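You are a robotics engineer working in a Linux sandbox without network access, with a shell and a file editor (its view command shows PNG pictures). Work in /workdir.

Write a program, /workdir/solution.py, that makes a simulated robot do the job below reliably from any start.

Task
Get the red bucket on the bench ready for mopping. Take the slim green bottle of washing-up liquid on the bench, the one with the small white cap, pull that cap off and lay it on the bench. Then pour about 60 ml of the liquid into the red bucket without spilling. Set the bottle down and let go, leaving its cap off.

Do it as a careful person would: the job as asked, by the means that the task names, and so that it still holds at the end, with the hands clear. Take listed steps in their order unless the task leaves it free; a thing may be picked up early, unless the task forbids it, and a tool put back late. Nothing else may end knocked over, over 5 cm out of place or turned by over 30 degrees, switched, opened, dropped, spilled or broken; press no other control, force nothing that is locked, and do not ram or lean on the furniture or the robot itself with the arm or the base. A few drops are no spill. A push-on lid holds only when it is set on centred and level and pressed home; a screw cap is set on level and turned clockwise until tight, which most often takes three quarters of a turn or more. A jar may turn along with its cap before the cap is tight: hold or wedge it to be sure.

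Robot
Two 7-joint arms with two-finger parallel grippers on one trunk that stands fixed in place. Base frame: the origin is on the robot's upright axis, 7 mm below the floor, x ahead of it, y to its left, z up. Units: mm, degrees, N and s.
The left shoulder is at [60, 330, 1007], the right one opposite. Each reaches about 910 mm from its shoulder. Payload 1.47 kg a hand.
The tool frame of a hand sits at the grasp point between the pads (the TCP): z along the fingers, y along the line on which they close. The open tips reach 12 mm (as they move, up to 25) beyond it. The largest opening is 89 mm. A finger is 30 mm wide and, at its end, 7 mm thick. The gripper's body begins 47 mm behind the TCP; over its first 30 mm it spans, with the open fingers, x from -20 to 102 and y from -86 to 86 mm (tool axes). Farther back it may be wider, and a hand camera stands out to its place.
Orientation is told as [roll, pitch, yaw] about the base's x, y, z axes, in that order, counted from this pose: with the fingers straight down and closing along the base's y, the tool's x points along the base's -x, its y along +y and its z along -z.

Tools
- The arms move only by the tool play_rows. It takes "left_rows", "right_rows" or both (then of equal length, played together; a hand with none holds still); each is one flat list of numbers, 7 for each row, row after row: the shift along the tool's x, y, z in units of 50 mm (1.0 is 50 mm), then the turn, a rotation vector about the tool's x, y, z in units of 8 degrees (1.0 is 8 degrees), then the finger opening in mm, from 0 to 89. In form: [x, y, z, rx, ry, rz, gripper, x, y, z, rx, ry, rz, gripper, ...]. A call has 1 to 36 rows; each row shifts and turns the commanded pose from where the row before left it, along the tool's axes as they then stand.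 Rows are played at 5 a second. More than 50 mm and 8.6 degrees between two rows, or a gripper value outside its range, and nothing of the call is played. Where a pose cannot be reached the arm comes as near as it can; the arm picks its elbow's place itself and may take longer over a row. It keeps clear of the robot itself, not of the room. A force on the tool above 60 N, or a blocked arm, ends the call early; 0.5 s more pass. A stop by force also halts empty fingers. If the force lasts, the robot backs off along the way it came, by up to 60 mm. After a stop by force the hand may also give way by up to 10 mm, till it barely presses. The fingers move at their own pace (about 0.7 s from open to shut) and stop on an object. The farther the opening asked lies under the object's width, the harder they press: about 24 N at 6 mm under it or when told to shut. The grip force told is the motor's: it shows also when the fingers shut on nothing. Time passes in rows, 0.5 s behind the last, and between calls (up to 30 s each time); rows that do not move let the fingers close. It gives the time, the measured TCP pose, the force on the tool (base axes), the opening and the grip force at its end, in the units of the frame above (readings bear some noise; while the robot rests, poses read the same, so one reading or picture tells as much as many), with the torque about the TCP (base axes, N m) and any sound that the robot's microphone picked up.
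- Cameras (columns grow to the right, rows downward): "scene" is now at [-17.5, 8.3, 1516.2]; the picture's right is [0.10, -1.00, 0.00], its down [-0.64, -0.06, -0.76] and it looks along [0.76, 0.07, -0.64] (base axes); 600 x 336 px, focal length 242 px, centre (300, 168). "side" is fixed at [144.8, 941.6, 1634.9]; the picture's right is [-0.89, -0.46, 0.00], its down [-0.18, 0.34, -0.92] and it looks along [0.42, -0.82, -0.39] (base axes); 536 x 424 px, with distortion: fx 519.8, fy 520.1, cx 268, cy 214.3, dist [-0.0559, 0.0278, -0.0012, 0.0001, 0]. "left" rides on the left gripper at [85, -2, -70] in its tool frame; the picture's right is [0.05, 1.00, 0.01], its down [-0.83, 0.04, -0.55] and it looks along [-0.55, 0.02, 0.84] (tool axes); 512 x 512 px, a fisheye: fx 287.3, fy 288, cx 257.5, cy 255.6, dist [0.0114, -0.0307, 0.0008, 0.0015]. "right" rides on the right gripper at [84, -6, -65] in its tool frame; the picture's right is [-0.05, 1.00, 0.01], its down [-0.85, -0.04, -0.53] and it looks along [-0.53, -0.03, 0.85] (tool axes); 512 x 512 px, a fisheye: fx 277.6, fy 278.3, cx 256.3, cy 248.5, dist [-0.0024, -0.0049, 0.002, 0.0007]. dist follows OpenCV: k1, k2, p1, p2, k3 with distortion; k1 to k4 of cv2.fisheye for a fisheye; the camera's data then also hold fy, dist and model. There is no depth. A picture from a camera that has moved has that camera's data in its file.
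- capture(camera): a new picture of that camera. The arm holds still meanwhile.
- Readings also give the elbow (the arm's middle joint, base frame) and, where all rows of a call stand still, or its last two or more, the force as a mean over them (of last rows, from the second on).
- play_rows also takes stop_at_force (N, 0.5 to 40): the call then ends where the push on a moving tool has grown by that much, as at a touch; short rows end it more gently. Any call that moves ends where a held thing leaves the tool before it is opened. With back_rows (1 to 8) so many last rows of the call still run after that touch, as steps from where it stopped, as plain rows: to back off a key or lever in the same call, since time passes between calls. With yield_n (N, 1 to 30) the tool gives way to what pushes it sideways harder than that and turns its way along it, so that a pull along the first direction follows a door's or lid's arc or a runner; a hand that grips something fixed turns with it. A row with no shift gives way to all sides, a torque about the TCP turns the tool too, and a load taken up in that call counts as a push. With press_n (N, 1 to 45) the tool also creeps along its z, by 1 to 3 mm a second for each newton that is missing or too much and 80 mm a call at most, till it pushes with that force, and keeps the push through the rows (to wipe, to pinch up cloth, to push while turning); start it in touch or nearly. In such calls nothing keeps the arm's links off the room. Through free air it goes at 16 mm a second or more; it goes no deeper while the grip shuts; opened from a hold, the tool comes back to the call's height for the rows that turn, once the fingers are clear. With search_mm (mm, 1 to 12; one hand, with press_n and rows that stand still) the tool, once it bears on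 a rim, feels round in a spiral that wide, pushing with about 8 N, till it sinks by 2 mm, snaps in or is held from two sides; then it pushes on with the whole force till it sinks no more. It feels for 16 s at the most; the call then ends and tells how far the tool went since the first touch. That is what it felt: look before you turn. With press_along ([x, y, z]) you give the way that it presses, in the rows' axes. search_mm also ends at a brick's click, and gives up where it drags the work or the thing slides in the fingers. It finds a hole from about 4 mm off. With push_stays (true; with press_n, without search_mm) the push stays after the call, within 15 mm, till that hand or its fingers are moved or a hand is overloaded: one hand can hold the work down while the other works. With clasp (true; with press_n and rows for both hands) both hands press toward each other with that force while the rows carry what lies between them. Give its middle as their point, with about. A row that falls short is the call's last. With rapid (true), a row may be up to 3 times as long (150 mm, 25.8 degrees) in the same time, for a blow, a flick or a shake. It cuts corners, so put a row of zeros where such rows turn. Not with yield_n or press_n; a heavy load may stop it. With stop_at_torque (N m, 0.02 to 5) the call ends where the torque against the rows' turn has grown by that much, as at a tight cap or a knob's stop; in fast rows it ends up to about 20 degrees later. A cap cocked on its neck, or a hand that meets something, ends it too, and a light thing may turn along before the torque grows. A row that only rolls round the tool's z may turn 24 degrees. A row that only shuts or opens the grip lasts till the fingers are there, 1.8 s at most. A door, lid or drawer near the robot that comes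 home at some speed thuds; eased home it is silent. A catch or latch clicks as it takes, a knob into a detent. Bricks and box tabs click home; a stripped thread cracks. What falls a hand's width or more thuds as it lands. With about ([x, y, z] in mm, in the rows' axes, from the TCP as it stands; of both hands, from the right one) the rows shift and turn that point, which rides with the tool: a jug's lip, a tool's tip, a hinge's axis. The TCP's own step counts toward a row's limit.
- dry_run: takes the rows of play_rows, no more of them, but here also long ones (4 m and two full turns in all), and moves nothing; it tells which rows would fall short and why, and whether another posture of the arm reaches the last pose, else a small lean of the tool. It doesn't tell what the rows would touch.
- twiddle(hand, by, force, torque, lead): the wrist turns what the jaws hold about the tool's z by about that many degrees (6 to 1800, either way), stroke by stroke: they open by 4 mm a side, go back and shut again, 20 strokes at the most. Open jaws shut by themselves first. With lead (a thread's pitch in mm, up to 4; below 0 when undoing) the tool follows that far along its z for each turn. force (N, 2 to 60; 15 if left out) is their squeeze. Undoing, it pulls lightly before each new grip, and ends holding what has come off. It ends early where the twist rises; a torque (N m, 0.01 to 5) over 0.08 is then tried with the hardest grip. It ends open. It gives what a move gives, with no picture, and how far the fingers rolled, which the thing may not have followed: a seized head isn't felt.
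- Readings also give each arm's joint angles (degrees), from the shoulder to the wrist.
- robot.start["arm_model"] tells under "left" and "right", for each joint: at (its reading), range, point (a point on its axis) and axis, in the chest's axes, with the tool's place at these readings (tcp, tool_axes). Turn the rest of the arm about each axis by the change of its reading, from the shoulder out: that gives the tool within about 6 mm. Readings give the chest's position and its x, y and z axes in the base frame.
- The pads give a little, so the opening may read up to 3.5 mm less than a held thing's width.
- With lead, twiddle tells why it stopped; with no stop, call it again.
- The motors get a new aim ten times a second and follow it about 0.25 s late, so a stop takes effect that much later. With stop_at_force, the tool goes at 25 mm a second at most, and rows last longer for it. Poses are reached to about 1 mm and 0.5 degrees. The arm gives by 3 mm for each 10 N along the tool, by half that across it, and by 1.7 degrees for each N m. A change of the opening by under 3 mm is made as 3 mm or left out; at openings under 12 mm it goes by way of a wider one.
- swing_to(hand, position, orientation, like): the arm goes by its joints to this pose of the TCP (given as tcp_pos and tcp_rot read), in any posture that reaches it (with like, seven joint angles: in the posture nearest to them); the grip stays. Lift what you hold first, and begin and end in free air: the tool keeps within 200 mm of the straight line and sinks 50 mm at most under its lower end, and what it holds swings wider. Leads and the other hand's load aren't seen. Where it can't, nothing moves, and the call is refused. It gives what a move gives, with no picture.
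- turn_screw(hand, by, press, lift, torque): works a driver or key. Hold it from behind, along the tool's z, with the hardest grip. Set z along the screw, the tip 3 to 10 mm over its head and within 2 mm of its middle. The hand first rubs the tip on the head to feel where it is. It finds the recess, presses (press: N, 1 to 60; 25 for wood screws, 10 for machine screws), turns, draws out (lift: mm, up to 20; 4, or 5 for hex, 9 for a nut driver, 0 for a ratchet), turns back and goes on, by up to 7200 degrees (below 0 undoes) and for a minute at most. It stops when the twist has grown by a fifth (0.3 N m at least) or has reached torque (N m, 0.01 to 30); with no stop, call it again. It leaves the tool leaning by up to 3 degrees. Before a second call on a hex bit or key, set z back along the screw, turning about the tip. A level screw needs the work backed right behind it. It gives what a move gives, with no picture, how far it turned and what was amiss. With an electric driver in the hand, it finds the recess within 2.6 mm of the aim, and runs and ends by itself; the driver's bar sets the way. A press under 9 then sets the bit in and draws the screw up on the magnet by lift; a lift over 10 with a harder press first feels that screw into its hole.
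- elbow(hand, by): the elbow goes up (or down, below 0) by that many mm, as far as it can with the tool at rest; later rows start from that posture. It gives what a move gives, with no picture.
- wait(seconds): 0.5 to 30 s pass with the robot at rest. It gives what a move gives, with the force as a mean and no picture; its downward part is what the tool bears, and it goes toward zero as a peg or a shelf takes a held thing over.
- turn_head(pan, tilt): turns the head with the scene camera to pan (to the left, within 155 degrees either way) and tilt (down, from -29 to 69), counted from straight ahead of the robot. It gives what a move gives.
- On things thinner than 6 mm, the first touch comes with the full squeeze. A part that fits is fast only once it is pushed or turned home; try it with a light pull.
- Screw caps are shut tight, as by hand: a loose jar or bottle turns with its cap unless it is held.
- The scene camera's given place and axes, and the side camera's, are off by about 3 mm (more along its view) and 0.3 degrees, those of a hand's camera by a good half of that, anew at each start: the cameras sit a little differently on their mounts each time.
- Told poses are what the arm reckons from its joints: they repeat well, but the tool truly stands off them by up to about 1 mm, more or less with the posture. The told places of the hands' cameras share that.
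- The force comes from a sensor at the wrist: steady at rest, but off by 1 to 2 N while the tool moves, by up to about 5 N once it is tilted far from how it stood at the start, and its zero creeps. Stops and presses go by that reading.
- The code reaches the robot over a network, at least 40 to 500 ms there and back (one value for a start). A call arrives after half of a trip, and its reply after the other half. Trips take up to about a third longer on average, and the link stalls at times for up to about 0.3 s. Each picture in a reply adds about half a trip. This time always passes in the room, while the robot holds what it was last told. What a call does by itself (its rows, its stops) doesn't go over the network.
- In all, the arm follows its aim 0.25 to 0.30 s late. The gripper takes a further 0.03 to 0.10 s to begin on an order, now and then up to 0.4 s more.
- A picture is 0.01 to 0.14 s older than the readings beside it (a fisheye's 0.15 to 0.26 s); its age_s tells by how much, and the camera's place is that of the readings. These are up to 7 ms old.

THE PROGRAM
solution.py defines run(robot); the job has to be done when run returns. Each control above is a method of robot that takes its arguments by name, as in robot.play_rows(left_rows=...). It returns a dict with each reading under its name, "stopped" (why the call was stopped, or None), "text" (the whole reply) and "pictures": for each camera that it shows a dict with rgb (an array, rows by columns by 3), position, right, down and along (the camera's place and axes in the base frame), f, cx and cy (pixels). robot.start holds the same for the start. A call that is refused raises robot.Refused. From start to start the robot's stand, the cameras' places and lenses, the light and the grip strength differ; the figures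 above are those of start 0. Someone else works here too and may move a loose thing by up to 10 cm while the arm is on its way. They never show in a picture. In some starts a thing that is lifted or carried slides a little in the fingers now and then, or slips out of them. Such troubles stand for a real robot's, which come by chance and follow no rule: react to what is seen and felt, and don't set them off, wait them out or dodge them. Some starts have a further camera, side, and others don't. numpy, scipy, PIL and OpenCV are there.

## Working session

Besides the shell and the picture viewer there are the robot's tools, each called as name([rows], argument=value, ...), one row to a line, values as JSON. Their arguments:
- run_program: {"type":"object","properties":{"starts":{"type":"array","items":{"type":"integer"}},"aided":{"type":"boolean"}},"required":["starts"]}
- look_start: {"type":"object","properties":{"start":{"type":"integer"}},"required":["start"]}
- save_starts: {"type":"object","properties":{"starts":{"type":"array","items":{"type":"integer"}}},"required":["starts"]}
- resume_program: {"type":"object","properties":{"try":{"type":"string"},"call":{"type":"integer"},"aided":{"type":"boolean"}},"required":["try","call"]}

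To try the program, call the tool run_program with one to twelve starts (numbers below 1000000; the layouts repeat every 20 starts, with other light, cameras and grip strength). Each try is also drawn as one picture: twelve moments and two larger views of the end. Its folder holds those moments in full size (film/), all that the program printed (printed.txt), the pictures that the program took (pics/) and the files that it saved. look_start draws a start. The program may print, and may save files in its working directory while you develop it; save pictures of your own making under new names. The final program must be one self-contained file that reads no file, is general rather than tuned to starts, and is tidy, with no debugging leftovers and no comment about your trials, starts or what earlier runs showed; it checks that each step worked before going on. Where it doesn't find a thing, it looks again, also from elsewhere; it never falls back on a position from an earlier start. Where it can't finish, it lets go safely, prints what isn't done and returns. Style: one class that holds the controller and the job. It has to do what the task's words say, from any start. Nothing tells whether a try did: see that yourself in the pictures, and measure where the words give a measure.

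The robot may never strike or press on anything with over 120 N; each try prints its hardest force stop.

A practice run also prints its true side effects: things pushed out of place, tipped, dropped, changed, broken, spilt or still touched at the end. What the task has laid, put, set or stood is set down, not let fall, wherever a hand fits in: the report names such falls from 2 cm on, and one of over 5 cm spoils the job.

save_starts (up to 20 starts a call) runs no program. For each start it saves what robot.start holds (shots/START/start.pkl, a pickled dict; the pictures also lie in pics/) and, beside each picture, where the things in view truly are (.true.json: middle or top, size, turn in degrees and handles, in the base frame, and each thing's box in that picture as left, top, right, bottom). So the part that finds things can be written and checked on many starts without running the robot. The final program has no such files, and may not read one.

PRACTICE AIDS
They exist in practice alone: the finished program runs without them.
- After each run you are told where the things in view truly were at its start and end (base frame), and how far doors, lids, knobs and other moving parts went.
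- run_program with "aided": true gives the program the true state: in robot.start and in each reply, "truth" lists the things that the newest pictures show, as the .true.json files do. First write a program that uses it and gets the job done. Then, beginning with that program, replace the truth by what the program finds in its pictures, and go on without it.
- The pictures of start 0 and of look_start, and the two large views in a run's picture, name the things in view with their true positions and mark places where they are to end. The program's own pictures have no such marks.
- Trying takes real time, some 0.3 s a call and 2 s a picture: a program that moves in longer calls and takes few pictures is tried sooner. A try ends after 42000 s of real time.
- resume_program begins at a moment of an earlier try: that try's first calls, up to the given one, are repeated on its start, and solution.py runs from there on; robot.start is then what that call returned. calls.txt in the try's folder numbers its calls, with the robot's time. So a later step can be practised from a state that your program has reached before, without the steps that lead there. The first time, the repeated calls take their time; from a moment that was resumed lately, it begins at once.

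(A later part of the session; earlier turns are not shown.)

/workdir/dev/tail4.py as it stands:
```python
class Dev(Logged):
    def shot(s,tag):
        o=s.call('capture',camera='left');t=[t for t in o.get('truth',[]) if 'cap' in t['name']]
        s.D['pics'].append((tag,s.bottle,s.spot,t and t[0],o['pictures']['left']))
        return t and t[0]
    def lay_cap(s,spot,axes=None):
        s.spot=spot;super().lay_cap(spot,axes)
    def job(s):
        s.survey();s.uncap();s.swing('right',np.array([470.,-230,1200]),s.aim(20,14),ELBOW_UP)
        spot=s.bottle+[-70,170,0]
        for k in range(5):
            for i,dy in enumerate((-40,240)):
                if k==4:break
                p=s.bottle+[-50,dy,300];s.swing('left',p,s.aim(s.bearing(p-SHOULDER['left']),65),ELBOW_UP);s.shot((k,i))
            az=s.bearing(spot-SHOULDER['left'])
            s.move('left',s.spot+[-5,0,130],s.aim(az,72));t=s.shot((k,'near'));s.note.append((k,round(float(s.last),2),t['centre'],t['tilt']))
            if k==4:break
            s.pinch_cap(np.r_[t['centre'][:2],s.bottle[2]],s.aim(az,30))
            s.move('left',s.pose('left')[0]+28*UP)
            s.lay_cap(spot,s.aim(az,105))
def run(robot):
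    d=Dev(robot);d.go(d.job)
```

run_program(starts=[105,120,104,38], aided=true)

```text
start 105: the program ran to its end; ended at 190 s after 121 calls; force stops 0; side effects: dish liquid/cap tipped; picture: runs/017_start105/film.png
truly, at the start (base frame, mm): washing-up liquid middle [741.0, 144.0, 937.0], turned -4.0 degrees; bucket middle [777.0, -100.0, 959.0], turned 11.0 degrees
truly, at the end (base frame, mm): washing-up liquid middle [741.0, 144.0, 937.0], turned -4.0 degrees; bucket middle [777.0, -100.0, 959.0], turned 11.0 degrees; washing-up liquid cap middle [666.0, 315.0, 842.0], turned -92.0 degrees; scrubbing brush middle [882.0, 227.0, 871.0], turned 115.0 degrees; red bucket bail middle [758.0, 0.0, 972.0], turned to -0.0 degrees (shut 0.0, open 264.0); open washing powder sachet middle [879.0, 90.0, 837.0]; cleaning cloth middle [977.0, 453.0, 832.0], its own corners [[867.0, 325.0, 838.0], [1104.0, 340.0, 832.0], [1088.0, 579.0, 832.0], [849.0, 564.0, 832.0]], 100% lying open; rubber basin plug middle [964.0, 23.0, 844.0], turned -1.0 degrees
truly, parts that move: red bucket bail turns from 0 (shut) to 264 (open) degrees: -0 at the start, -0 to -0 on the way, -0 at the end; top bench drawer slides from 0 (shut) to 475 (open) mm: 0 at the start, 0 to 0 on the way, 0 at the end; second bench drawer slides from 0 (shut) to 475 (open) mm: 0 at the start, 0 to 0 on the way, 0 at the end; spray bottle trigger turns from 0 (shut) to 20 (open) degrees: -0 at the start, -0 to -0 on the way, -0 at the end
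(0, 2.87, [715.0, 304.0, 837.0], 0) (1, 0.73, [663.0, 323.0, 842.0], 90) (2, 1.27, [678.0, 314.0, 842.0], 90) (3, 1.52, [667.0, 316.0, 837.0], 180) (4, 1.32, [666.0, 315.0, 842.0], 90)

start 120: the program ran to its end; ended at 180 s after 121 calls; force stops 0; side effects: none; picture: runs/017_start120/film.png
truly, at the start (base frame, mm): washing-up liquid middle [688.0, 131.0, 935.0], turned 5.0 degrees; bucket middle [734.0, -137.0, 957.0], turned 16.0 degrees
truly, at the end (base frame, mm): washing-up liquid middle [688.0, 132.0, 935.0], turned 5.0 degrees; bucket middle [734.0, -137.0, 957.0], turned 16.0 degrees; washing-up liquid cap middle [618.0, 303.0, 835.0], turned 46.0 degrees; scrubbing brush middle [812.0, 209.0, 869.0], turned 98.0 degrees; open washing powder sachet middle [839.0, 65.0, 834.0]; cleaning cloth middle [913.0, 433.0, 830.0], its own corners [[811.0, 299.0, 836.0], [1047.0, 329.0, 830.0], [1016.0, 566.0, 830.0], [778.0, 535.0, 830.0]], 100% lying open; red bucket bail middle [707.0, -40.0, 970.0], turned to -0.0 degrees (shut 0.0, open 264.0); powder scoop middle [969.0, 228.0, 843.0], turned 128.0 degrees
truly, parts that move: red bucket bail turns from 0 (shut) to 264 (open) degrees: -0 at the start, -0 to -0 on the way, -0 at the end; top bench drawer slides from 0 (shut) to 475 (open) mm: 0 at the start, 0 to 0 on the way, 0 at the end; second bench drawer slides from 0 (shut) to 475 (open) mm: 0 at the start, 0 to 0 on the way, 0 at the end
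(0, 2.98, [663.0, 289.0, 835.0], 0) (1, 1.38, [608.0, 292.0, 840.0], 90) (2, 1.74, [614.0, 302.0, 835.0], 180) (3, 1.46, [612.0, 302.0, 840.0], 90) (4, 2.96, [618.0, 303.0, 835.0], 0)

start 104: the program ran to its end; ended at 199 s after 121 calls; force stops 0; side effects: none; picture: runs/017_start104/film.png
truly, at the start (base frame, mm): washing-up liquid middle [649.0, 196.0, 918.0], turned 6.0 degrees; bucket middle [729.0, -64.0, 940.0], turned 24.0 degrees
truly, at the end (base frame, mm): washing-up liquid middle [649.0, 198.0, 918.0], turned 7.0 degrees; bucket middle [729.0, -64.0, 940.0], turned 24.0 degrees; washing-up liquid cap middle [578.0, 366.0, 818.0], turned 4.0 degrees; scrubbing brush middle [810.0, 307.0, 852.0], turned 46.0 degrees; red bucket bail middle [689.0, 29.0, 953.0], turned to -0.0 degrees (shut 0.0, open 264.0); open washing powder sachet middle [832.0, 147.0, 818.0]; cleaning cloth middle [889.0, 517.0, 813.0], its own corners [[794.0, 379.0, 819.0], [1029.0, 420.0, 813.0], [986.0, 655.0, 813.0], [750.0, 614.0, 813.0]], 100% lying open; powder scoop middle [978.0, 294.0, 825.0], turned -160.0 degrees
truly, parts that move: red bucket bail turns from 0 (shut) to 264 (open) degrees: -0 at the start, -0 to -0 on the way, -0 at the end; top bench drawer slides from 0 (shut) to 475 (open) mm: 0 at the start, 0 to 0 on the way, 0 at the end; second bench drawer slides from 0 (shut) to 475 (open) mm: 0 at the start, 0 to 0 on the way, 0 at the end
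(0, 3.57, [625.0, 357.0, 818.0], 0) (1, 1.41, [570.0, 374.0, 823.0], 90) (2, 1.88, [577.0, 367.0, 818.0], 180) (3, 1.65, [573.0, 373.0, 823.0], 90) (4, 3.54, [578.0, 366.0, 818.0], 0)

start 38: the program ran to its end; ended at 196 s after 121 calls; force stops 0; side effects: none; picture: runs/017_start38/film.png
truly, at the start (base frame, mm): washing-up liquid middle [726.0, 30.0, 929.0], turned 5.0 degrees; bucket middle [718.0, -218.0, 951.0], turned -3.0 degrees
truly, at the end (base frame, mm): washing-up liquid middle [726.0, 31.0, 929.0], turned 5.0 degrees; bucket middle [718.0, -218.0, 951.0], turned -3.0 degrees; washing-up liquid cap middle [665.0, 198.0, 829.0], turned 12.0 degrees; scrubbing brush middle [799.0, 140.0, 863.0], turned 94.0 degrees; open washing powder sachet middle [864.0, -7.0, 829.0]; red bucket bail middle [723.0, -117.0, 964.0], turned to -0.0 degrees (shut 0.0, open 264.0); cleaning cloth middle [984.0, 348.0, 824.0], its own corners [[867.0, 228.0, 831.0], [1105.0, 228.0, 824.0], [1103.0, 468.0, 824.0], [864.0, 467.0, 824.0]], 100% lying open; rubber basin plug middle [945.0, -80.0, 836.0], turned -4.0 degrees; powder scoop middle [1062.0, 95.0, 837.0], turned 130.0 degrees
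truly, parts that move: red bucket bail turns from 0 (shut) to 264 (open) degrees: -0 at the start, -0 to -0 on the way, -0 at the end; top bench drawer slides from 0 (shut) to 475 (open) mm: 0 at the start, 0 to 0 on the way, 0 at the end; second bench drawer slides from 0 (shut) to 475 (open) mm: 0 at the start, 0 to 0 on the way, 0 at the end
(0, 2.92, [700.0, 191.0, 829.0], 0) (1, 1.37, [652.0, 200.0, 834.0], 90) (2, 1.66, [658.0, 203.0, 829.0], 180) (3, 1.38, [655.0, 205.0, 834.0], 90) (4, 2.78, [665.0, 198.0, 829.0], 0)
```

```bash
cd /workdir/dev; ls; wc -l core.py log.py tail2.py tail4.py; cat core.py
```

```text
core.py
core_v1.py
core_v2.py
core_v3.py
kin.py
lib.py
log.py
mont.py
pl.py
pre.py
sh.py
t1.py
t10.py
t11.py
t12.py
t13.py
t14.py
t15.py
t16.py
t17.py
t18.py
t19.py
t2.py
t20.py
t21.py
t22.py
t23.py
t24.py
t25.py
t3.py
t4.py
t5.py
t6.py
t7.py
t8.py
t9.py
tail0.py
tail1.py
tail2.py
tail3.py
tail4.py
vis.py
  676 core.py
   30 log.py
   34 tail2.py
   22 tail4.py
  762 total
"""Uncap the washing-up liquid and pour a dose of it into the red bucket."""
from itertools import product

import cv2
import numpy as np
from scipy import ndimage
from scipy.optimize import least_squares
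from scipy.spatial.transform import Rotation

UP = np.array([0., 0., 1.])
LEVEL = np.array([1., 1., 0.])
FINGERS_DOWN = np.diag([-1., 1., -1.])

# The robot (mm, degrees; points of the hand in tool axes).
SHOULDER = {'left': np.array([60., 330., 1007.]), 'right': np.array([60., -330., 1007.])}
WRIST_REACH, WRIST_OFFSET, HAND_LENGTH = 645, 76, 247
ELBOW_UP = (10, 0, 0, 150, 0, -20, 0)  # postures, as joint angles
ELBOW_IN = (60, 35, -60, 110, 0, 0, 0)
ELBOW_OUT = (-30, 35, 70, 120, 40, -20, -40)
HAND_POINTS = np.array([*product((-15, 15), (-50, 50), (20,)), (100, 0, -60),
                        *product((-37, 37), range(-86, 87, 43), (-47, -100, -150, -200))])
TIP_CORNER = np.array([-15., 0., 25.])  # the lowest point of slanting fingers
OPEN = 89

# The things: name, colour and outline as (height, radius) from the foot up.
BOTTLE = ('bottle', 'green', np.array([(0, 32.5), (150, 32.5), (176, 26.4), (200, 7)]))
BUCKET = ('bucket', 'red', np.array([(0, 86.6), (260, 126.7)]))
BOTTLE_WIDTH, MOUTH_HEIGHT = 66, 216
CAP_WIDTH, CAP_HEIGHT, CAP_TOP = 26, 16, 219
RIM_RADIUS, RIM_HEIGHT, FLOOR_RADIUS = 125, 260, 86

# The job (heights over the bench).
GRIP_HEIGHT, GRIP_PITCH, LONGEST_SLIDE = 85, 12, 110
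CLEAR_HEIGHT, POUR_HEIGHT = 330, 380
CARRY_TILT, FIRST_TILT, LAST_TILT, DIP = 45, 60, 110, 10
DOSE, DOSE_MARGIN = 60, 2  # ml
FULL_FLOW = 14  # ml/s
PUDDLE_EDGE, PUDDLE_SLOPE = 1.95, .052  # depth at the free edge (mm), and its rise per mm inward


class BucketJob:
    """The right hand steadies the bottle and watches; the left one uncaps it and pours."""

    def __init__(self, robot):
        self.robot = robot
        self.troubles = (RuntimeError, robot.Refused)
        self.now = dict(robot.start)
        self.opening = {'left': OPEN, 'right': OPEN}
        self.held = {'left': None, 'right': None}  # the width of what each hand holds
        self.bottle = self.bucket = None  # the middle of the foot, on the bench
        self.stand = None  # the left hand's pose that sets the bottle down
        self.unloaded = None  # the upward force above which that hand bears no bottle
        self.pouring = None  # its place, its axes with the bottle upright, and the tipping axis
        self.tilt = 0.
        self.bare_bench = self.dry_floor = self.spread_floor = None  # views to compare later ones with
        self.cap_off = self.cap_laid = False
        self.poured = self.spread = 0.  # ml in the bucket, and those of them that have spread

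    # Geometry

    @staticmethod
    def turn(rotation_vector):
        return Rotation.from_rotvec(rotation_vector, degrees=True).as_matrix()

    @staticmethod
    def heading(azimuth):
        return np.array([np.cos(np.radians(azimuth)), np.sin(np.radians(azimuth)), 0.])

    @staticmethod
    def unit(vectors):
        return vectors / (np.linalg.norm(vectors, axis=-1, keepdims=True) + 1e-9)

    @staticmethod
    def bearing(vector):
        return np.degrees(np.arctan2(vector[1], vector[0]))

    @staticmethod
    def square(half, spacing=1):
        """A level grid of offsets."""
        steps = np.arange(-half, half + 1., spacing)
        return np.dstack(np.meshgrid(steps, steps, 0.))

    def aim(self, azimuth, pitch):
        """Tool axes with the fingers pitched down, closing level, and the camera on top."""
        return self.turn(azimuth * UP) @ self.turn([0, pitch - 90, 0]) @ np.diag([1., -1., -1.])

    # Controller

    def call(self, tool, **arguments):
        reply = getattr(self.robot, tool)(**arguments)
        self.now.update(reply)
        stopped = reply.get('stopped') or ''
        for hand in self.held:
            empty = self.now[hand + '_width'] < self.opening[hand] + 2
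            if self.held[hand] and (empty or f'{hand} hand' in stopped and 'left the tool' in stopped):
                self.held[hand] = None
                raise RuntimeError(f'the {hand} hand lost its hold')
        return reply

    def pose(self, hand):
        angles = Rotation.from_euler('xyz', self.now[hand + '_tcp_rot'], degrees=True)
        return np.array(self.now[hand + '_tcp_pos'], float), angles.as_matrix() @ FINGERS_DOWN

    def joints_for(self, hand, place, axes, posture):
        """The joint angles that give a pose and lie nearest to a posture."""
        model = {key: np.array(value) for key, value in self.robot.start['arm_model'][hand].items()}
        chest, chest_axes = self.now['chest position'], np.transpose(self.now['chest axes'])

        def error(angles):
            point, frame = model['tcp'], model['tool_axes'].T
            for joint in reversed(range(7)):
                turn = self.turn((angles[joint] - model['at'][joint]) * model['axis'][joint])
                point = model['point'][joint] + turn @ (point - model['point'][joint])
                frame = turn @ frame
            return np.r_[chest + chest_axes @ point - place, 150 * (chest_axes @ frame - axes).ravel(),
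                         (angles - posture) * [.1, .4, .1, .02, .1, .02, .1]]

        return least_squares(error, posture, bounds=(-170, 170), max_nfev=40).x.tolist()

    def swing(self, hand, place, axes, posture):
        """Go to a pose in free air by the joints, or else in a straight line."""
        angles = Rotation.from_matrix(axes @ FINGERS_DOWN).as_euler('xyz', degrees=True)
        try:
            reply = self.call('swing_to', hand=hand, position=place.tolist(), orientation=angles.tolist(),
                              like=self.joints_for(hand, place, axes, posture))
        except self.robot.Refused:
            self.move(hand, place, axes)
        else:
            if reply['stopped']:
                raise RuntimeError(f'the {hand} arm was stopped: {reply["stopped"]}')

    def move(self, hand, place, axes=None, step=25., spin=6., **options):
        """Go straight to a pose. Returns True if an asked-for touch ended the move."""
        start, start_axes = self.pose(hand)
        axes = start_axes if axes is None else axes
        shift = place - start
        twist = Rotation.from_matrix(start_axes.T @ axes).as_rotvec(degrees=True)
        count = int(max(np.linalg.norm(shift) / step, np.linalg.norm(twist) / spin)) + 1
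        rows = [[*shift @ start_axes @ self.turn(twist * i / count) / count / 50,
                 *twist / count / 8, self.opening[hand]] for i in range(count)]
        for first in range(0, count, 36):
            options[hand + '_rows'] = np.ravel(rows[first:first + 36]).tolist()
            stopped = self.call('play_rows', **options)['stopped']
            if stopped and 'stop_at_force' in options:
                return True
            if stopped:
                raise RuntimeError(f'the {hand} arm was stopped: {stopped}')
        if np.linalg.norm(self.pose(hand)[0] - place) > 8:
            raise RuntimeError(f'the {hand} arm fell short of its aim')
        return False

    def feel_down(self, lowest, resting=None):
        """Lower the left hand gently till the upward force shows that it, or its load, rests."""
        if resting is None:
            resting = self.now['left_force'][2] + 1.5
        for _ in range(6):
            place = self.pose('left')[0]
            if self.now['left_force'][2] > resting:
                return place
            if place[2] < lowest + 2:
                break
            if self.move('left', np.r_[place[:2], lowest], step=2, stop_at_force=4):
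                self.move('left', self.pose('left')[0] - 1.5 * UP)
        raise RuntimeError('nothing was felt under the left hand')

    def set_fingers(self, hand, opening):
        self.held[hand], self.opening[hand] = None, opening
        self.call('play_rows', **{hand + '_rows': [0, 0, 0, 0, 0, 0, opening]})

    def grip(self, hand, width):
        before = self.opening[hand]
        self.set_fingers(hand, width - 14)
        found = self.now[hand + '_width']
        if abs(found - width) > 4 + .04 * width:
            self.set_fingers(hand, before)
            raise RuntimeError(f'the {hand} fingers closed to {found:.0f} mm, not {width} mm')
        self.held[hand] = width

    # Vision

    def look(self, *cameras):
        return [self.call('capture', camera=name)['pictures'][name] for name in cameras]

    @staticmethod
    def lens(picture, angle):
        if picture.get('model') == 'fisheye':
            return angle * np.polyval([*picture['dist'][::-1], 1], angle ** 2)
        return np.tan(angle)

    @staticmethod
    def optics(picture):
        return (np.array([picture['right'], picture['down'], picture['along']], float),
                np.array([picture['f'], picture.get('fy', picture['f'])]),
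                np.array([picture['cx'], picture['cy']]))

    def sample(self, picture, image, points):
        """The image's values where a 2-D array of base-frame points shows; 0 out of view."""
        axes, focal, centre = self.optics(picture)
        local = (points - picture['position']) @ axes.T
        aside = np.hypot(local[..., 0], local[..., 1]) + 1e-9
        radius = self.lens(picture, np.minimum(np.arctan2(aside, local[..., 2]), 1.4))
        pixels = local[..., :2] * (radius / aside)[..., None] * focal + centre
        return cv2.remap(image, pixels.astype(np.float32), None, cv2.INTER_LINEAR)

    def rays(self, picture, pixels):
        axes, focal, centre = self.optics(picture)
        flat = (pixels - centre) / focal
        radius = np.hypot(*flat.T) + 1e-9
        angles = np.linspace(0, 1.4, 700)
        angle = np.interp(radius, self.lens(picture, angles), angles)
        return np.c_[flat * (np.sin(angle) / radius)[:, None], np.cos(angle)] @ axes

    @staticmethod
    def balanced(picture):
        """The picture, smoothed and freed of its colour cast."""
        image = cv2.GaussianBlur(np.asarray(picture['rgb'], np.float32), (0, 0), .8) + .01
        usable = image[image.max(2) < 250]
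        pale = usable[usable.min(1) >= np.percentile(usable.min(1), 70)]
        return image / np.median(pale / pale.mean(1, keepdims=True), 0)

    def coloured(self, picture, colour):
        """How strongly each pixel shows the colour, and the mask of those that have it."""
        red, green, blue = self.balanced(picture).transpose(2, 0, 1)
        if colour == 'green':
            excess = green - np.maximum(red, blue)
            mask = ndimage.binary_propagation(excess > .22 * green + 3, mask=excess > .04 * green + 3)
            return np.maximum(excess, 0), np.float32(ndimage.binary_fill_holes(mask))
        mask = red - np.maximum(green, .7 * blue) > .16 * (red + green + 20)
        return np.maximum(red - green, 0), np.float32(mask)

    def likeness(self, pictures, thing, feet):
        """For each foot, how well an upright thing there fills its colour's patches (up to 1)."""
        _, colour, outline = thing
        heights, radii = outline.T
        middle = heights[-1] / 2 * UP
        angles = np.radians(np.arange(15, 360, 30))[:, None]
        total = 0
        for picture in pictures:
            sight = (feet + middle - picture['position'])[:, None]
            side = self.unit(np.cross(sight, UP))
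            outward = side * np.cos(angles) + self.unit(np.cross(side, sight)) * np.sin(angles)
            rims = heights[:, None] * UP + radii[:, None] * self.unit(outward * LEVEL)[:, :, None]
            ring = (self.unit(sight[:, None] + rims - middle) * outward[:, :, None]).sum(3).argmax(2)
            border = np.take_along_axis(rims, ring[..., None, None], 2)[:, :, 0]
            mask = self.coloured(picture, colour)[1]
            for weight, loop in ((.5, middle + .8 * (border - middle)), (.5, (middle + border) / 2),
                                 (-1, border + 18 * outward)):
                loop = np.hstack([loop, (loop + np.roll(loop, 1, 1)) / 2])
                total = total + weight * self.sample(picture, mask, feet[:, None] + loop).mean(1)
        return total / len(pictures)

    def edge_rays(self, picture, colour):
        """Per edge pixel of the colour: the eye, its ray, and the ray one pixel farther in."""
        strength, mask = self.coloured(picture, colour)
        strength *= 1000 / max(np.percentile(strength, 99.7), 15)
        slope = np.dstack([cv2.Sobel(strength, cv2.CV_32F, *way) for way in ((1, 0), (0, 1))])
        edges = cv2.Canny(*cv2.split(slope.clip(-3e4, 3e4).astype(np.int16)), 200, 400, L2gradient=True)
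        edges = (edges > 0) & (cv2.morphologyEx(mask, cv2.MORPH_GRADIENT, np.ones((7, 7))) > 0)
        pixels = np.argwhere(edges)[:, ::-1]
        inward = slope[edges] / np.linalg.norm(slope[edges], axis=1, keepdims=True)
        return np.stack([np.tile(picture['position'], (len(pixels), 1)),
                         self.rays(picture, pixels), self.rays(picture, pixels + inward)])

    @staticmethod
    def graze(outline, eyes, rays):
        """By how much rays pass a convex round body at the origin, and at which height."""
        heights, radii = outline.T
        normals = np.c_[np.diff(heights), -np.diff(radii)]
        normals /= np.linalg.norm(normals, axis=1, keepdims=True)
        offsets = np.r_[normals[:, 0] * radii[:-1] + normals[:, 1] * heights[:-1], heights[-1], 0]
        normals = np.vstack([normals, [0, 1], [0, -1]])

        def gap(distance):
            x, y, z = (eyes + rays * distance[:, None]).T
            return (normals @ [np.hypot(x, y), z] - offsets[:, None]).max(0)

        nearest = ((heights[-1] / 2 * UP - eyes) * rays).sum(1)
        for stride in 128 / 2. ** np.arange(13):
            nearest -= stride * np.sign(gap(nearest + .005) - gap(nearest - .005))
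        return gap(nearest), eyes[:, 2] + rays[:, 2] * nearest

    def find(self, pictures, thing, around, spread, spacing=10):
        """The foot of the upright thing, sought within spread (x, y, z) of where it is expected."""
        name, colour, outline = thing
        grid = np.meshgrid(*[np.arange(-half, half + 1, spacing) for half in spread])
        offsets = np.stack(grid, -1).reshape(-1, 3)
        scores = self.likeness(pictures, thing, around + offsets) - .12 * offsets.any(1)
        foot = around + offsets[scores.argmax()]
        free = np.eye(3)[np.nonzero(spread)]
        eyes, rays, inner = np.concatenate([self.edge_rays(p, colour) for p in pictures], 1)
        for tolerance in (25, 12, 6, 3):
            gap, height = self.graze(outline, eyes - foot, rays)
            pixel = np.linalg.norm(eyes - foot - 130 * UP, axis=1) / 270
< truncated lines 342-419 >
...) / 1000, self.bucket + cells[wet].mean(0)

    # Ways in and out

    def approach(self, hand, place, slants, obstacles, margin=12):
        """Tool axes for the first (azimuth, pitch) that is in reach and clear of the obstacles."""
        for slant in slants:
            axes = self.aim(*slant)
            x, y, z = (place - SHOULDER[hand]) @ axes
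            room = [WRIST_REACH - np.hypot(z - HAND_LENGTH, np.hypot(x, y) + WRIST_OFFSET * (slant[1] < 25))]
            for foot, radius, height in obstacles:
                x, y, z = (place - foot + HAND_POINTS @ axes.T).T
                room.append(np.maximum(np.hypot(x, y) - radius, z - height).min())
            if min(room) > margin:
                return axes
        return None

    def side_approach(self, hand, foot, margin=12):
        azimuths = (15, 25, 35, 5, 45) if hand == 'right' else (-20, -30, -10, -40, -50, -60)
        return self.approach(hand, foot + GRIP_HEIGHT * UP, product(azimuths, [GRIP_PITCH]),
                             [(self.bucket, RIM_RADIUS, RIM_HEIGHT)], margin)

    def reaching_down(self, point):
        """The steepest tool axes with which the left hand comfortably reaches a point."""
        offset = (point - SHOULDER['left']) * LEVEL
        return self.aim(self.bearing(offset) - 10, np.interp(np.linalg.norm(offset), [680, 860], [72, 35]))

    def withdraw(self, hand):
        """Take an empty hand off the bottle and up, above all that stands on the bench."""
        place, axes = self.pose(hand)
        offset = place - self.bottle
        if offset[2] < MOUTH_HEIGHT and np.linalg.norm(offset * LEVEL) < 80:
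            place = place - 95 * self.unit(axes[:, 2] * LEVEL) + 70 * UP
            self.move(hand, place, step=14)
        if offset[2] < CLEAR_HEIGHT - 10:
            self.move(hand, np.r_[place[:2], self.bottle[2] + CLEAR_HEIGHT])

    def let_go(self):
        """Put down what the left hand carries and take both hands clear."""
        if self.held['left'] == BOTTLE_WIDTH:
            self.set_bottle_down()
        elif self.held['left'] and self.cap_off:
            self.feel_down(self.bottle[2])
        for hand in ('left', 'right'):
            if self.opening[hand] != OPEN:
                self.set_fingers(hand, OPEN)
            if self.bottle is not None:
                self.withdraw(hand)

    def survey(self):
        """Find bucket and bottle with three cameras, from other places if need be."""
        for pan, offset in ((0, (0, 0, 0)), (20, (0, 120, 80)), (-20, (0, -120, 80))):
            for hand, side in (('right', -1), ('left', 1)):
                self.swing(hand, np.add([470., 230 * side, 1200], offset), self.aim(-20 * side, 14), ELBOW_UP)
            self.call('turn_head', pan=pan, tilt=38)
            pictures = self.look('left', 'right', 'scene')
            try:
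                self.bucket = self.find(pictures, BUCKET, [700., 0, 820], (300, 540, 120), 20)
                self.bottle = self.find(pictures, BOTTLE, [680., 0, self.bucket[2]], (260, 540, 0))
                return pictures
            except RuntimeError as trouble:
                print(f'Looking again: {trouble}.')
        raise RuntimeError('the bottle and the bucket were not both found standing')

    # The bottle

    def face_bottle(self, hand):
        """Bring the open hand in front of the bottle, till a fresh look shows it lined up."""
        for arrival in range(4):
            expected, axes = self.bottle, self.side_approach(hand, self.bottle, margin=6)
            if axes is None:
                raise RuntimeError(f'the {hand} hand cannot get at the bottle')
            ahead = self.unit(axes[:, 2] * LEVEL)
            if arrival == 0:
                self.swing(hand, self.bottle - 140 * ahead + CLEAR_HEIGHT * UP, axes,
                           ELBOW_OUT if hand == 'right' else ELBOW_UP)
            else:
                self.move(hand, self.bottle - 100 * ahead + (GRIP_HEIGHT + 70) * UP, axes)
            pictures = self.look(hand, 'left' if hand == 'right' else 'right')
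            self.bucket = self.find_again(pictures, BUCKET, self.bucket)
            self.bottle = self.find_again(pictures[:1], BOTTLE, self.bottle)
            if arrival and np.linalg.norm(self.bottle - expected) < 15:
                return pictures[0]
        raise RuntimeError('the bottle does not stay in its place')

    def grasp_bottle(self, hand):
        ahead = self.unit(self.pose(hand)[1][:, 2] * LEVEL)
        self.move(hand, self.bottle - 65 * ahead + (GRIP_HEIGHT + 30) * UP, step=14)
        if np.linalg.norm(self.find_again(self.look(hand), BOTTLE, self.bottle) - self.bottle) > 10:
            raise RuntimeError('the bottle has shifted')
        self.move(hand, self.bottle - 4 * ahead + GRIP_HEIGHT * UP, step=12)
        self.grip(hand, BOTTLE_WIDTH)
        place, axes = self.pose(hand)
        across = axes[:, 1] * LEVEL
        self.bottle = self.bottle + (place - self.bottle) @ across * across

    def lift_bottle(self):
        self.unloaded = self.now['left_force'][2] - 1
        self.grasp_bottle('left')
        self.stand, self.tilt = self.pose('left'), 0.
        self.move('left', self.stand[0] + 40 * UP, step=6)
        if self.now['left_force'][2] > self.unloaded:
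            raise RuntimeError('the bottle has not come up with the hand')

    def set_bottle_down(self):
        """Stand the bottle on the bench by touch, however far it has slid in the fingers."""
        if self.tilt > CARRY_TILT:
            self.tilt_to(CARRY_TILT, spin=8)
        place, axes = self.stand
        height = self.pose('left')[0][2] - place[2]
        self.move('left', place + height * UP, axes, step=16, spin=4)
        self.tilt = 0.
        if height > LONGEST_SLIDE:
            self.move('left', place + LONGEST_SLIDE * UP, step=16)
        self.feel_down(place[2] - 25, self.unloaded)
        self.set_fingers('left', OPEN)

    def make_room(self, picture):
        """Shift the bottle to the nearest free place at which both hands can work on it."""
        spots = [spot for spot in self.bottle + self.square(140, 20).reshape(-1, 3)
                 if all(self.side_approach(hand, spot, margin=22) is not None for hand in SHOULDER)]
        if not spots:
            raise RuntimeError('there is no room to work on the bottle')
        spot = self.free_spot(picture, self.bottle, spots)
        self.face_bottle('left')
        self.lift_bottle()
        self.stand = spot + GRIP_HEIGHT * UP, self.side_approach('left', spot)
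        self.bottle = spot
        self.let_go()

    # The cap

    def pinch_cap(self, foot, axes):
        """Come down around the cap with the fingers' lowest corners level with its foot."""
        place = foot - axes @ TIP_CORNER - axes[:, 0] * LEVEL * np.interp(-axes[2, 2], [.5, .95], [-10, 11])
        self.move('left', place + 35 * UP, axes, step=15)
        self.set_fingers('left', CAP_WIDTH + 30)
        if self.move('left', place, step=4, stop_at_force=6) and self.pose('left')[0][2] > place[2] + 6:
            raise RuntimeError('the fingers met something beside the cap')
        self.grip('left', CAP_WIDTH)

    def pull_cap(self):
        """Feel for the cap's top, pinch its side and pull it straight up."""
        axes = self.reaching_down(self.bottle)
        corner = axes @ TIP_CORNER
        on_top = self.bottle + CAP_TOP * UP - corner
        self.swing('left', on_top + 40 * UP - 50 * axes[:, 2], axes, ELBOW_IN)
        self.set_fingers('left', 0)
        self.move('left', on_top + 16 * UP, step=15)
        top = self.feel_down(on_top[2] - 16)[2] + corner[2]
        self.move('left', self.pose('left')[0] + 10 * UP)
        self.pinch_cap(np.r_[self.bottle[:2], top - CAP_HEIGHT - 2], axes)
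        self.move('left', self.pose('left')[0] + 32 * UP, step=3)
        self.cap_off = True

    def cap_spot(self, picture):
        """A free place for the cap, a hand's breadth from the bottle on the left arm's side."""
        wish = self.bottle + [-25, 160, 0]
        spots = wish + self.square(50, 10).reshape(-1, 3)
        return self.free_spot(picture, wish, spots[np.linalg.norm(spots - self.bottle, axis=1) > 145])

    def lay_cap(self, spot, axes=None):
        """Set the cap down, let go and see from above whether it stands."""
        height, axes = self.pose('left')[0][2], self.pose('left')[1] if axes is None else axes
        place = spot - 17 * axes[:, 2] * LEVEL + 29 * UP
        self.move('left', np.r_[place[:2], height], axes)
        self.move('left', place + 22 * UP)
        self.feel_down(place[2] - 15)
        self.set_fingers('left', CAP_WIDTH + 20)
        self.move('left', place + 40 * UP, step=10)
        self.move('left', place + 100 * UP, self.reaching_down(spot))
        self.cap_laid = self.cap_stands(*self.look('left'), spot)

    def uncap(self):
        self.swing('left', self.bottle + [-180, 230, 370], self.aim(-25, 14), ELBOW_UP)
        if self.neck_is_bare(self.face_bottle('right')):
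            self.cap_off = True
        else:
            self.grasp_bottle('right')
            spot = self.cap_spot(*self.look('left'))
            self.pull_cap()
            self.lay_cap(spot)
        self.let_go()

    # The dose

    def tilt_to(self, angle, spin=4.):
        place, axes, hinge = self.pouring
        self.move('left', place, self.turn(hinge * angle) @ axes, step=16, spin=spin)
        self.tilt = angle

    def bring_over_bucket(self):
        """Hold the bottle so that tipping it brings its mouth over the point returned."""
        place, axes = self.stand
        place = np.r_[place[:2], self.bottle[2] + POUR_HEIGHT]
        self.move('left', place, step=16)
        pictures = self.look('right')
        self.bucket = self.find_again(pictures, BUCKET, self.bucket)
        grip_height = place[2] - self.find(pictures, BOTTLE, place - GRIP_HEIGHT * UP, (20, 20, 70))[2]
        if grip_height > GRIP_HEIGHT + 45:
            raise RuntimeError('the bottle has slid too far in the fingers')
        offset = (self.bucket - SHOULDER['left']) * LEVEL
        distance = np.linalg.norm(offset)
        target = self.bucket - np.interp(distance, [870, 960], [0, 65]) * self.unit(offset)
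        azimuth = self.bearing(offset) + np.interp(distance, [760, 900], [5, 15])
        place = target + (MOUTH_HEIGHT - grip_height) * self.heading(azimuth + 90) + POUR_HEIGHT * UP
        self.pouring = place - 8 * self.heading(azimuth), self.aim(azimuth, GRIP_PITCH), self.heading(azimuth)
        self.tilt_to(CARRY_TILT)
        return target

    def dip(self, advance, seconds):
        """Tip the bottle on for a moment and back within one call, and let the liquid settle."""
        _, upright, hinge = self.pouring
        axis = hinge @ self.pose('left')[1]
        turns = [(DIP + advance) / 2] * 2 + [0] * round(5 * seconds) + [-DIP / 2] * 2 + [0] * 12
        rows = [[0, 0, 0, *axis * turn / 8, self.opening['left']] for turn in turns]
        wanted = self.tilt + advance
        stopped = self.call('play_rows', left_rows=np.ravel(rows).tolist())['stopped']
        self.tilt = Rotation.from_matrix(self.pose('left')[1] @ upright.T).as_rotvec(degrees=True) @ hinge
        if stopped or abs(self.tilt - wanted) > 3:
            raise RuntimeError('the bottle did not tip back')

    def look_into_bucket(self):
        """A map of how red the bucket's floor and the foot of its wall are, one cell per square mm."""
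        picture, = self.look('right')
        if np.linalg.norm(self.find_again([picture], BUCKET, self.bucket) - self.bucket) > 10:
            raise RuntimeError('the bucket has shifted')
        image = cv2.GaussianBlur(np.asarray(picture['rgb'], np.float32), (0, 0), .8)
        floor = self.bucket + 6 * UP + self.square(100)
        return np.maximum(self.sample(picture, image[..., 0] - image[..., 1], floor), 1)

    def measure(self):
        """Add up the puddle and any fresh heap on it that has not spread yet; returns its middle."""
        floor = self.look_into_bucket()
        if self.dry_floor is None:
            self.dry_floor = floor
        spread, middle = self.puddle(floor / self.dry_floor, .6)
        if not 1 < spread < self.spread + .7:
            self.spread, self.spread_floor = spread, floor
        self.poured = spread + self.puddle(floor / self.spread_floor, .88)[0]
        return middle

    def pour(self, target):
        """Pour in dips too short to overshoot, measuring after each."""
        self.tilt_to(FIRST_TILT)
        self.spread = advance = 0
        self.measure()
        while self.poured < DOSE - DOSE_MARGIN and self.tilt < LAST_TILT:
            before = self.poured
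            seconds = np.clip((DOSE - before) / FULL_FLOW - .3, .4, 1.6)
            self.dip(advance, seconds)
            middle = self.measure()
            flow = (self.poured - before) / (seconds + .3)
            advance = np.interp(flow, [0, 12], [1, -1]) if self.poured else 2.5
            if before < 1 <= self.poured and np.linalg.norm(target - middle) > 8:
                self.pouring = (self.pouring[0] + target - middle, *self.pouring[1:])
                self.tilt_to(self.tilt)

    def dose(self):
        self.swing('right', self.bucket + 420 * UP - 112 * self.heading(60), self.aim(60, 20), ELBOW_OUT)
        if not self.neck_is_bare(self.face_bottle('left')) and not self.cap_laid:
            self.cap_off = False
            raise RuntimeError('the cap is still on')
        self.lift_bottle()
        self.pour(self.bring_over_bucket())
        self.let_go()

    # The whole job

    def work(self):
        """Do what is still to be done; the last survey leaves the hands clear and checks the bottle."""
        pictures = self.survey()
        if not self.cap_off:
            if self.side_approach('right', self.bottle) is None:
                self.make_room(pictures[0])
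                pictures = self.survey()
            self.bare_bench = pictures
            self.uncap()
        if self.poured < DOSE - DOSE_MARGIN:
            self.dose()
            self.survey()

    def attempt(self, step):
        try:
            step()
        except self.troubles as trouble:
            print(f'Trouble: {trouble}')
            return False
        return True

    def run(self):
        for _ in range(6):
            finished = self.attempt(self.work)
            if finished or not any(self.attempt(self.let_go) for _ in range(3)):
                break
        for done, lack in ((self.cap_off, 'the cap is not off'),
                           (self.cap_laid, 'the cap was not seen standing on the bench'),
                           (abs(self.poured - DOSE) < 10, f'the dose is not about {DOSE} ml'),
                           (finished, 'the bottle was not seen standing with the hands clear')):
            if not done:
                print(f'Not done: {lack}.')
        print(f'Poured about {self.poured:.0f} ml.')


def run(robot):
    BucketJob(robot).run()
```

```bash
cd /workdir/dev; cat log.py; echo ------; cat tail2.py; echo ------; cat tail4.py; echo -----; cat t7.py; echo ----; cat mont.py; ls ../runs
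```

```text
# ---- dev tail
import pickle, traceback
np.set_printoptions(precision=1,suppress=True,linewidth=170)
class Logged(BucketJob):
    def __init__(s,robot):
        super().__init__(robot);s.f=open('log.txt','w');s.n=0;s.D={'calls':[],'pics':[]};s.keep=False;s.note=[]
    def p(s,*a): print(*a,file=s.f,flush=True)
    def call(s,tool,**k):
        s.n+=1
        who='/'.join(f.name for f in traceback.extract_stack()[-5:-1] if f.name not in('run','work','go'))
        try:
            o=super().call(tool,**k)
            if tool=='capture' and s.keep:s.D['pics'].append((s.n,s.now['time'],s.tilt,o['pictures'][k['camera']]))
            return o
        finally:
            o=s.now;h=k.get('hand') or ('right' if 'right_rows' in k else 'left')
            s.D['calls'].append((s.n,who,tool,s.tilt,{a:b for a,b in o.items() if a in('time','stopped') or a.startswith('left_')}))
            if tool=='capture':s.p(s.n,o['time'],who,k['camera'])
            else:s.p(s.n,o['time'],who,h[0],*[np.array(o[h+q]) for q in['_tcp_pos','_force','_width']],np.round(o[h+'_joint angles']).astype(int),(o['stopped'] or '')[:60],[l for l in o['text'].split('\n') if 'heard' in l] or '')
    def find(s,P,thing,*a):
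        try:
            r=None;r=super().find(P,thing,*a);return r
        finally:s.p('   found',thing[0],r,np.round(s.last,2).tolist())
    def go(s,fn):
        try:fn()
        except Exception:s.p(traceback.format_exc());s.note.append(traceback.format_exc()[-300:])
        s.D['state']={k:getattr(s,k,None) for k in('bottle','bucket','pouring','stand','held','opening','cap_off','cap_laid','poured')}
        pickle.dump(s.D,open('D.pkl','wb'));print(*s.note)
------
CYCLES=0
class Dev(Logged):
    W=()
    def weigh(s):
        """practice only: weigh the standing bottle by many lift/release cycles"""
        up=UP@s.pose('left')[1]*7/50;g=BOTTLE_WIDTH-14;F=[]
        row=lambda v,g:[*map(float,v),0,0,0,g]
        def rd(g):
            o=s.robot.play_rows(left_rows=row(0*up,g));F.append([*o['left_mean force'],*o['left_wrist_torque'],o['left_width']])
        rd(74)
        for i in range(CYCLES):
            s.robot.play_rows(left_rows=row(0*up,g)*4+row(up/2,g)*2);rd(g)
            s.robot.play_rows(left_rows=row(-up/2,g)*2+row(0*up,g)*2+row(0*up,74)*4+row(up/4,74)+row(0*up,74)+row(-up/4,74));rd(74)
        F=np.array(F);w=(F[0:-1:2,2]+F[2::2,2])/2-F[1::2,2];s.D.setdefault('weigh',[]).append(F)
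        s.W+=(w[abs(w-np.median(w))<.6].mean(),)
        s.set_fingers('left',OPEN)
    def grip(s,h,w):
        if CYCLES and h=='left' and w>50 and s.cap_off and not s.W:s.weigh()
        super().grip(h,w)
    def set_bottle_down(s):
        super().set_bottle_down()
        if s.poured>0 and CYCLES:s.weigh();s.note.append('weighed %.1f g of %.0f'%((s.W[0]-s.W[-1])/.00981,s.W[0]/.00981))
    def measure(s):
        m=super().measure()
        if s.poured:s.note.append('%.0f:%.1f'%(s.tilt+DIP,s.poured));s.p('   puddle',s.poured,s.spread,m-s.bucket)
        return m
    def cap_stands(s,*a):
        r=super().cap_stands(*a);s.note.append('cap %.2f'%s.last);return r
    def pour(s,t):
        s.keep=True
        try:super().pour(t)
        finally:s.keep=False;s.D['K']=s.bucket
def run(robot):
    d=Dev(robot);d.go(d.run)
------
class Dev(Logged):
    def shot(s,tag):
        o=s.call('capture',camera='left');t=[t for t in o.get('truth',[]) if 'cap' in t['name']]
        s.D['pics'].append((tag,s.bottle,s.spot,t and t[0],o['pictures']['left']))
        return t and t[0]
    def lay_cap(s,spot,axes=None):
        s.spot=spot;super().lay_cap(spot,axes)
    def job(s):
        s.survey();s.uncap();s.swing('right',np.array([470.,-230,1200]),s.aim(20,14),ELBOW_UP)
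        spot=s.bottle+[-70,170,0]
        for k in range(5):
            for i,dy in enumerate((-40,240)):
                if k==4:break
                p=s.bottle+[-50,dy,300];s.swing('left',p,s.aim(s.bearing(p-SHOULDER['left']),65),ELBOW_UP);s.shot((k,i))
            az=s.bearing(spot-SHOULDER['left'])
            s.move('left',s.spot+[-5,0,130],s.aim(az,72));t=s.shot((k,'near'));s.note.append((k,round(float(s.last),2),t['centre'],t['tilt']))
            if k==4:break
            s.pinch_cap(np.r_[t['centre'][:2],s.bottle[2]],s.aim(az,30))
            s.move('left',s.pose('left')[0]+28*UP)
            s.lay_cap(spot,s.aim(az,105))
def run(robot):
    d=Dev(robot);d.go(d.job)
-----
from core import *
import json
np.set_printoptions(precision=1,suppress=True,linewidth=170)
class Rb: start={};Refused=OSError
J=BucketJob(Rb())
def P(f):
    d=json.load(open(f+'.json'));d['rgb']=cv2.imread(f+'.png')[...,::-1];return d
if __name__=='__main__':
  for s,B,K in [(0,(688,131,827),(734,-136,827)),(2,(701,97,813),(722,-169,813)),(4,(649,196,810),(729,-63,810))]:
    B=np.array(B,float);K=np.array(K,float)
    ps=[P(f'../runs/008_start{s}/pics/'+n) for n in('010_left','011_right')]
    for off in [(0,0,0),(43,-64,0)]:
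        print(s,J.find_again(ps,BUCKET,K+off)-K,np.round(J.last,2).tolist(),J.find_again(ps[1:],BOTTLE,B+off)-B,np.round(J.last,2).tolist())
----
import sys
from PIL import Image, ImageDraw
out,cols,h=sys.argv[1],int(sys.argv[2]),int(sys.argv[3])
ims=[]
for f in sys.argv[4:]:
    im=Image.open(f).convert('RGB');im=im.resize((im.width*h//im.height,h),Image.LANCZOS)
    ImageDraw.Draw(im).text((2,2),f.replace('runs/','').replace('pics/','')[-34:],fill=(255,255,0));ims.append(im)
w=max(i.width for i in ims)
M=Image.new('RGB',(w*cols,h*((len(ims)+cols-1)//cols)))
for k,im in enumerate(ims):M.paste(im,(k%cols*w,k//cols*h))
M.save(out)
002_start0
003_start0
004_start0
004_start1
004_start2
004_start3
005_start0
005_start1
005_start2
005_start3
005_start4
005_start5
006_start1
006_start10
006_start11
006_start14
006_start15
006_start16
006_start18
006_start5
006_start6
006_start7
006_start8
006_start9
008_start0
008_start2
008_start3
008_start4
009_start0
009_start2
009_start3
009_start4
010_start0
010_start12
010_start13
010_start3
011_start3
012_start3
013_start17
013_start19
013_start3
013_start7
014_start11
014_start16
014_start3
014_start7
015_start26
015_start28
015_start29
015_start34
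015_start35
015_start38
016_start101
016_start102
016_start103
016_start104
016_start105
016_start107
016_start110
016_start112
016_start113
016_start117
016_start119
016_start120
017_start104
017_start105
017_start120
017_start38
```

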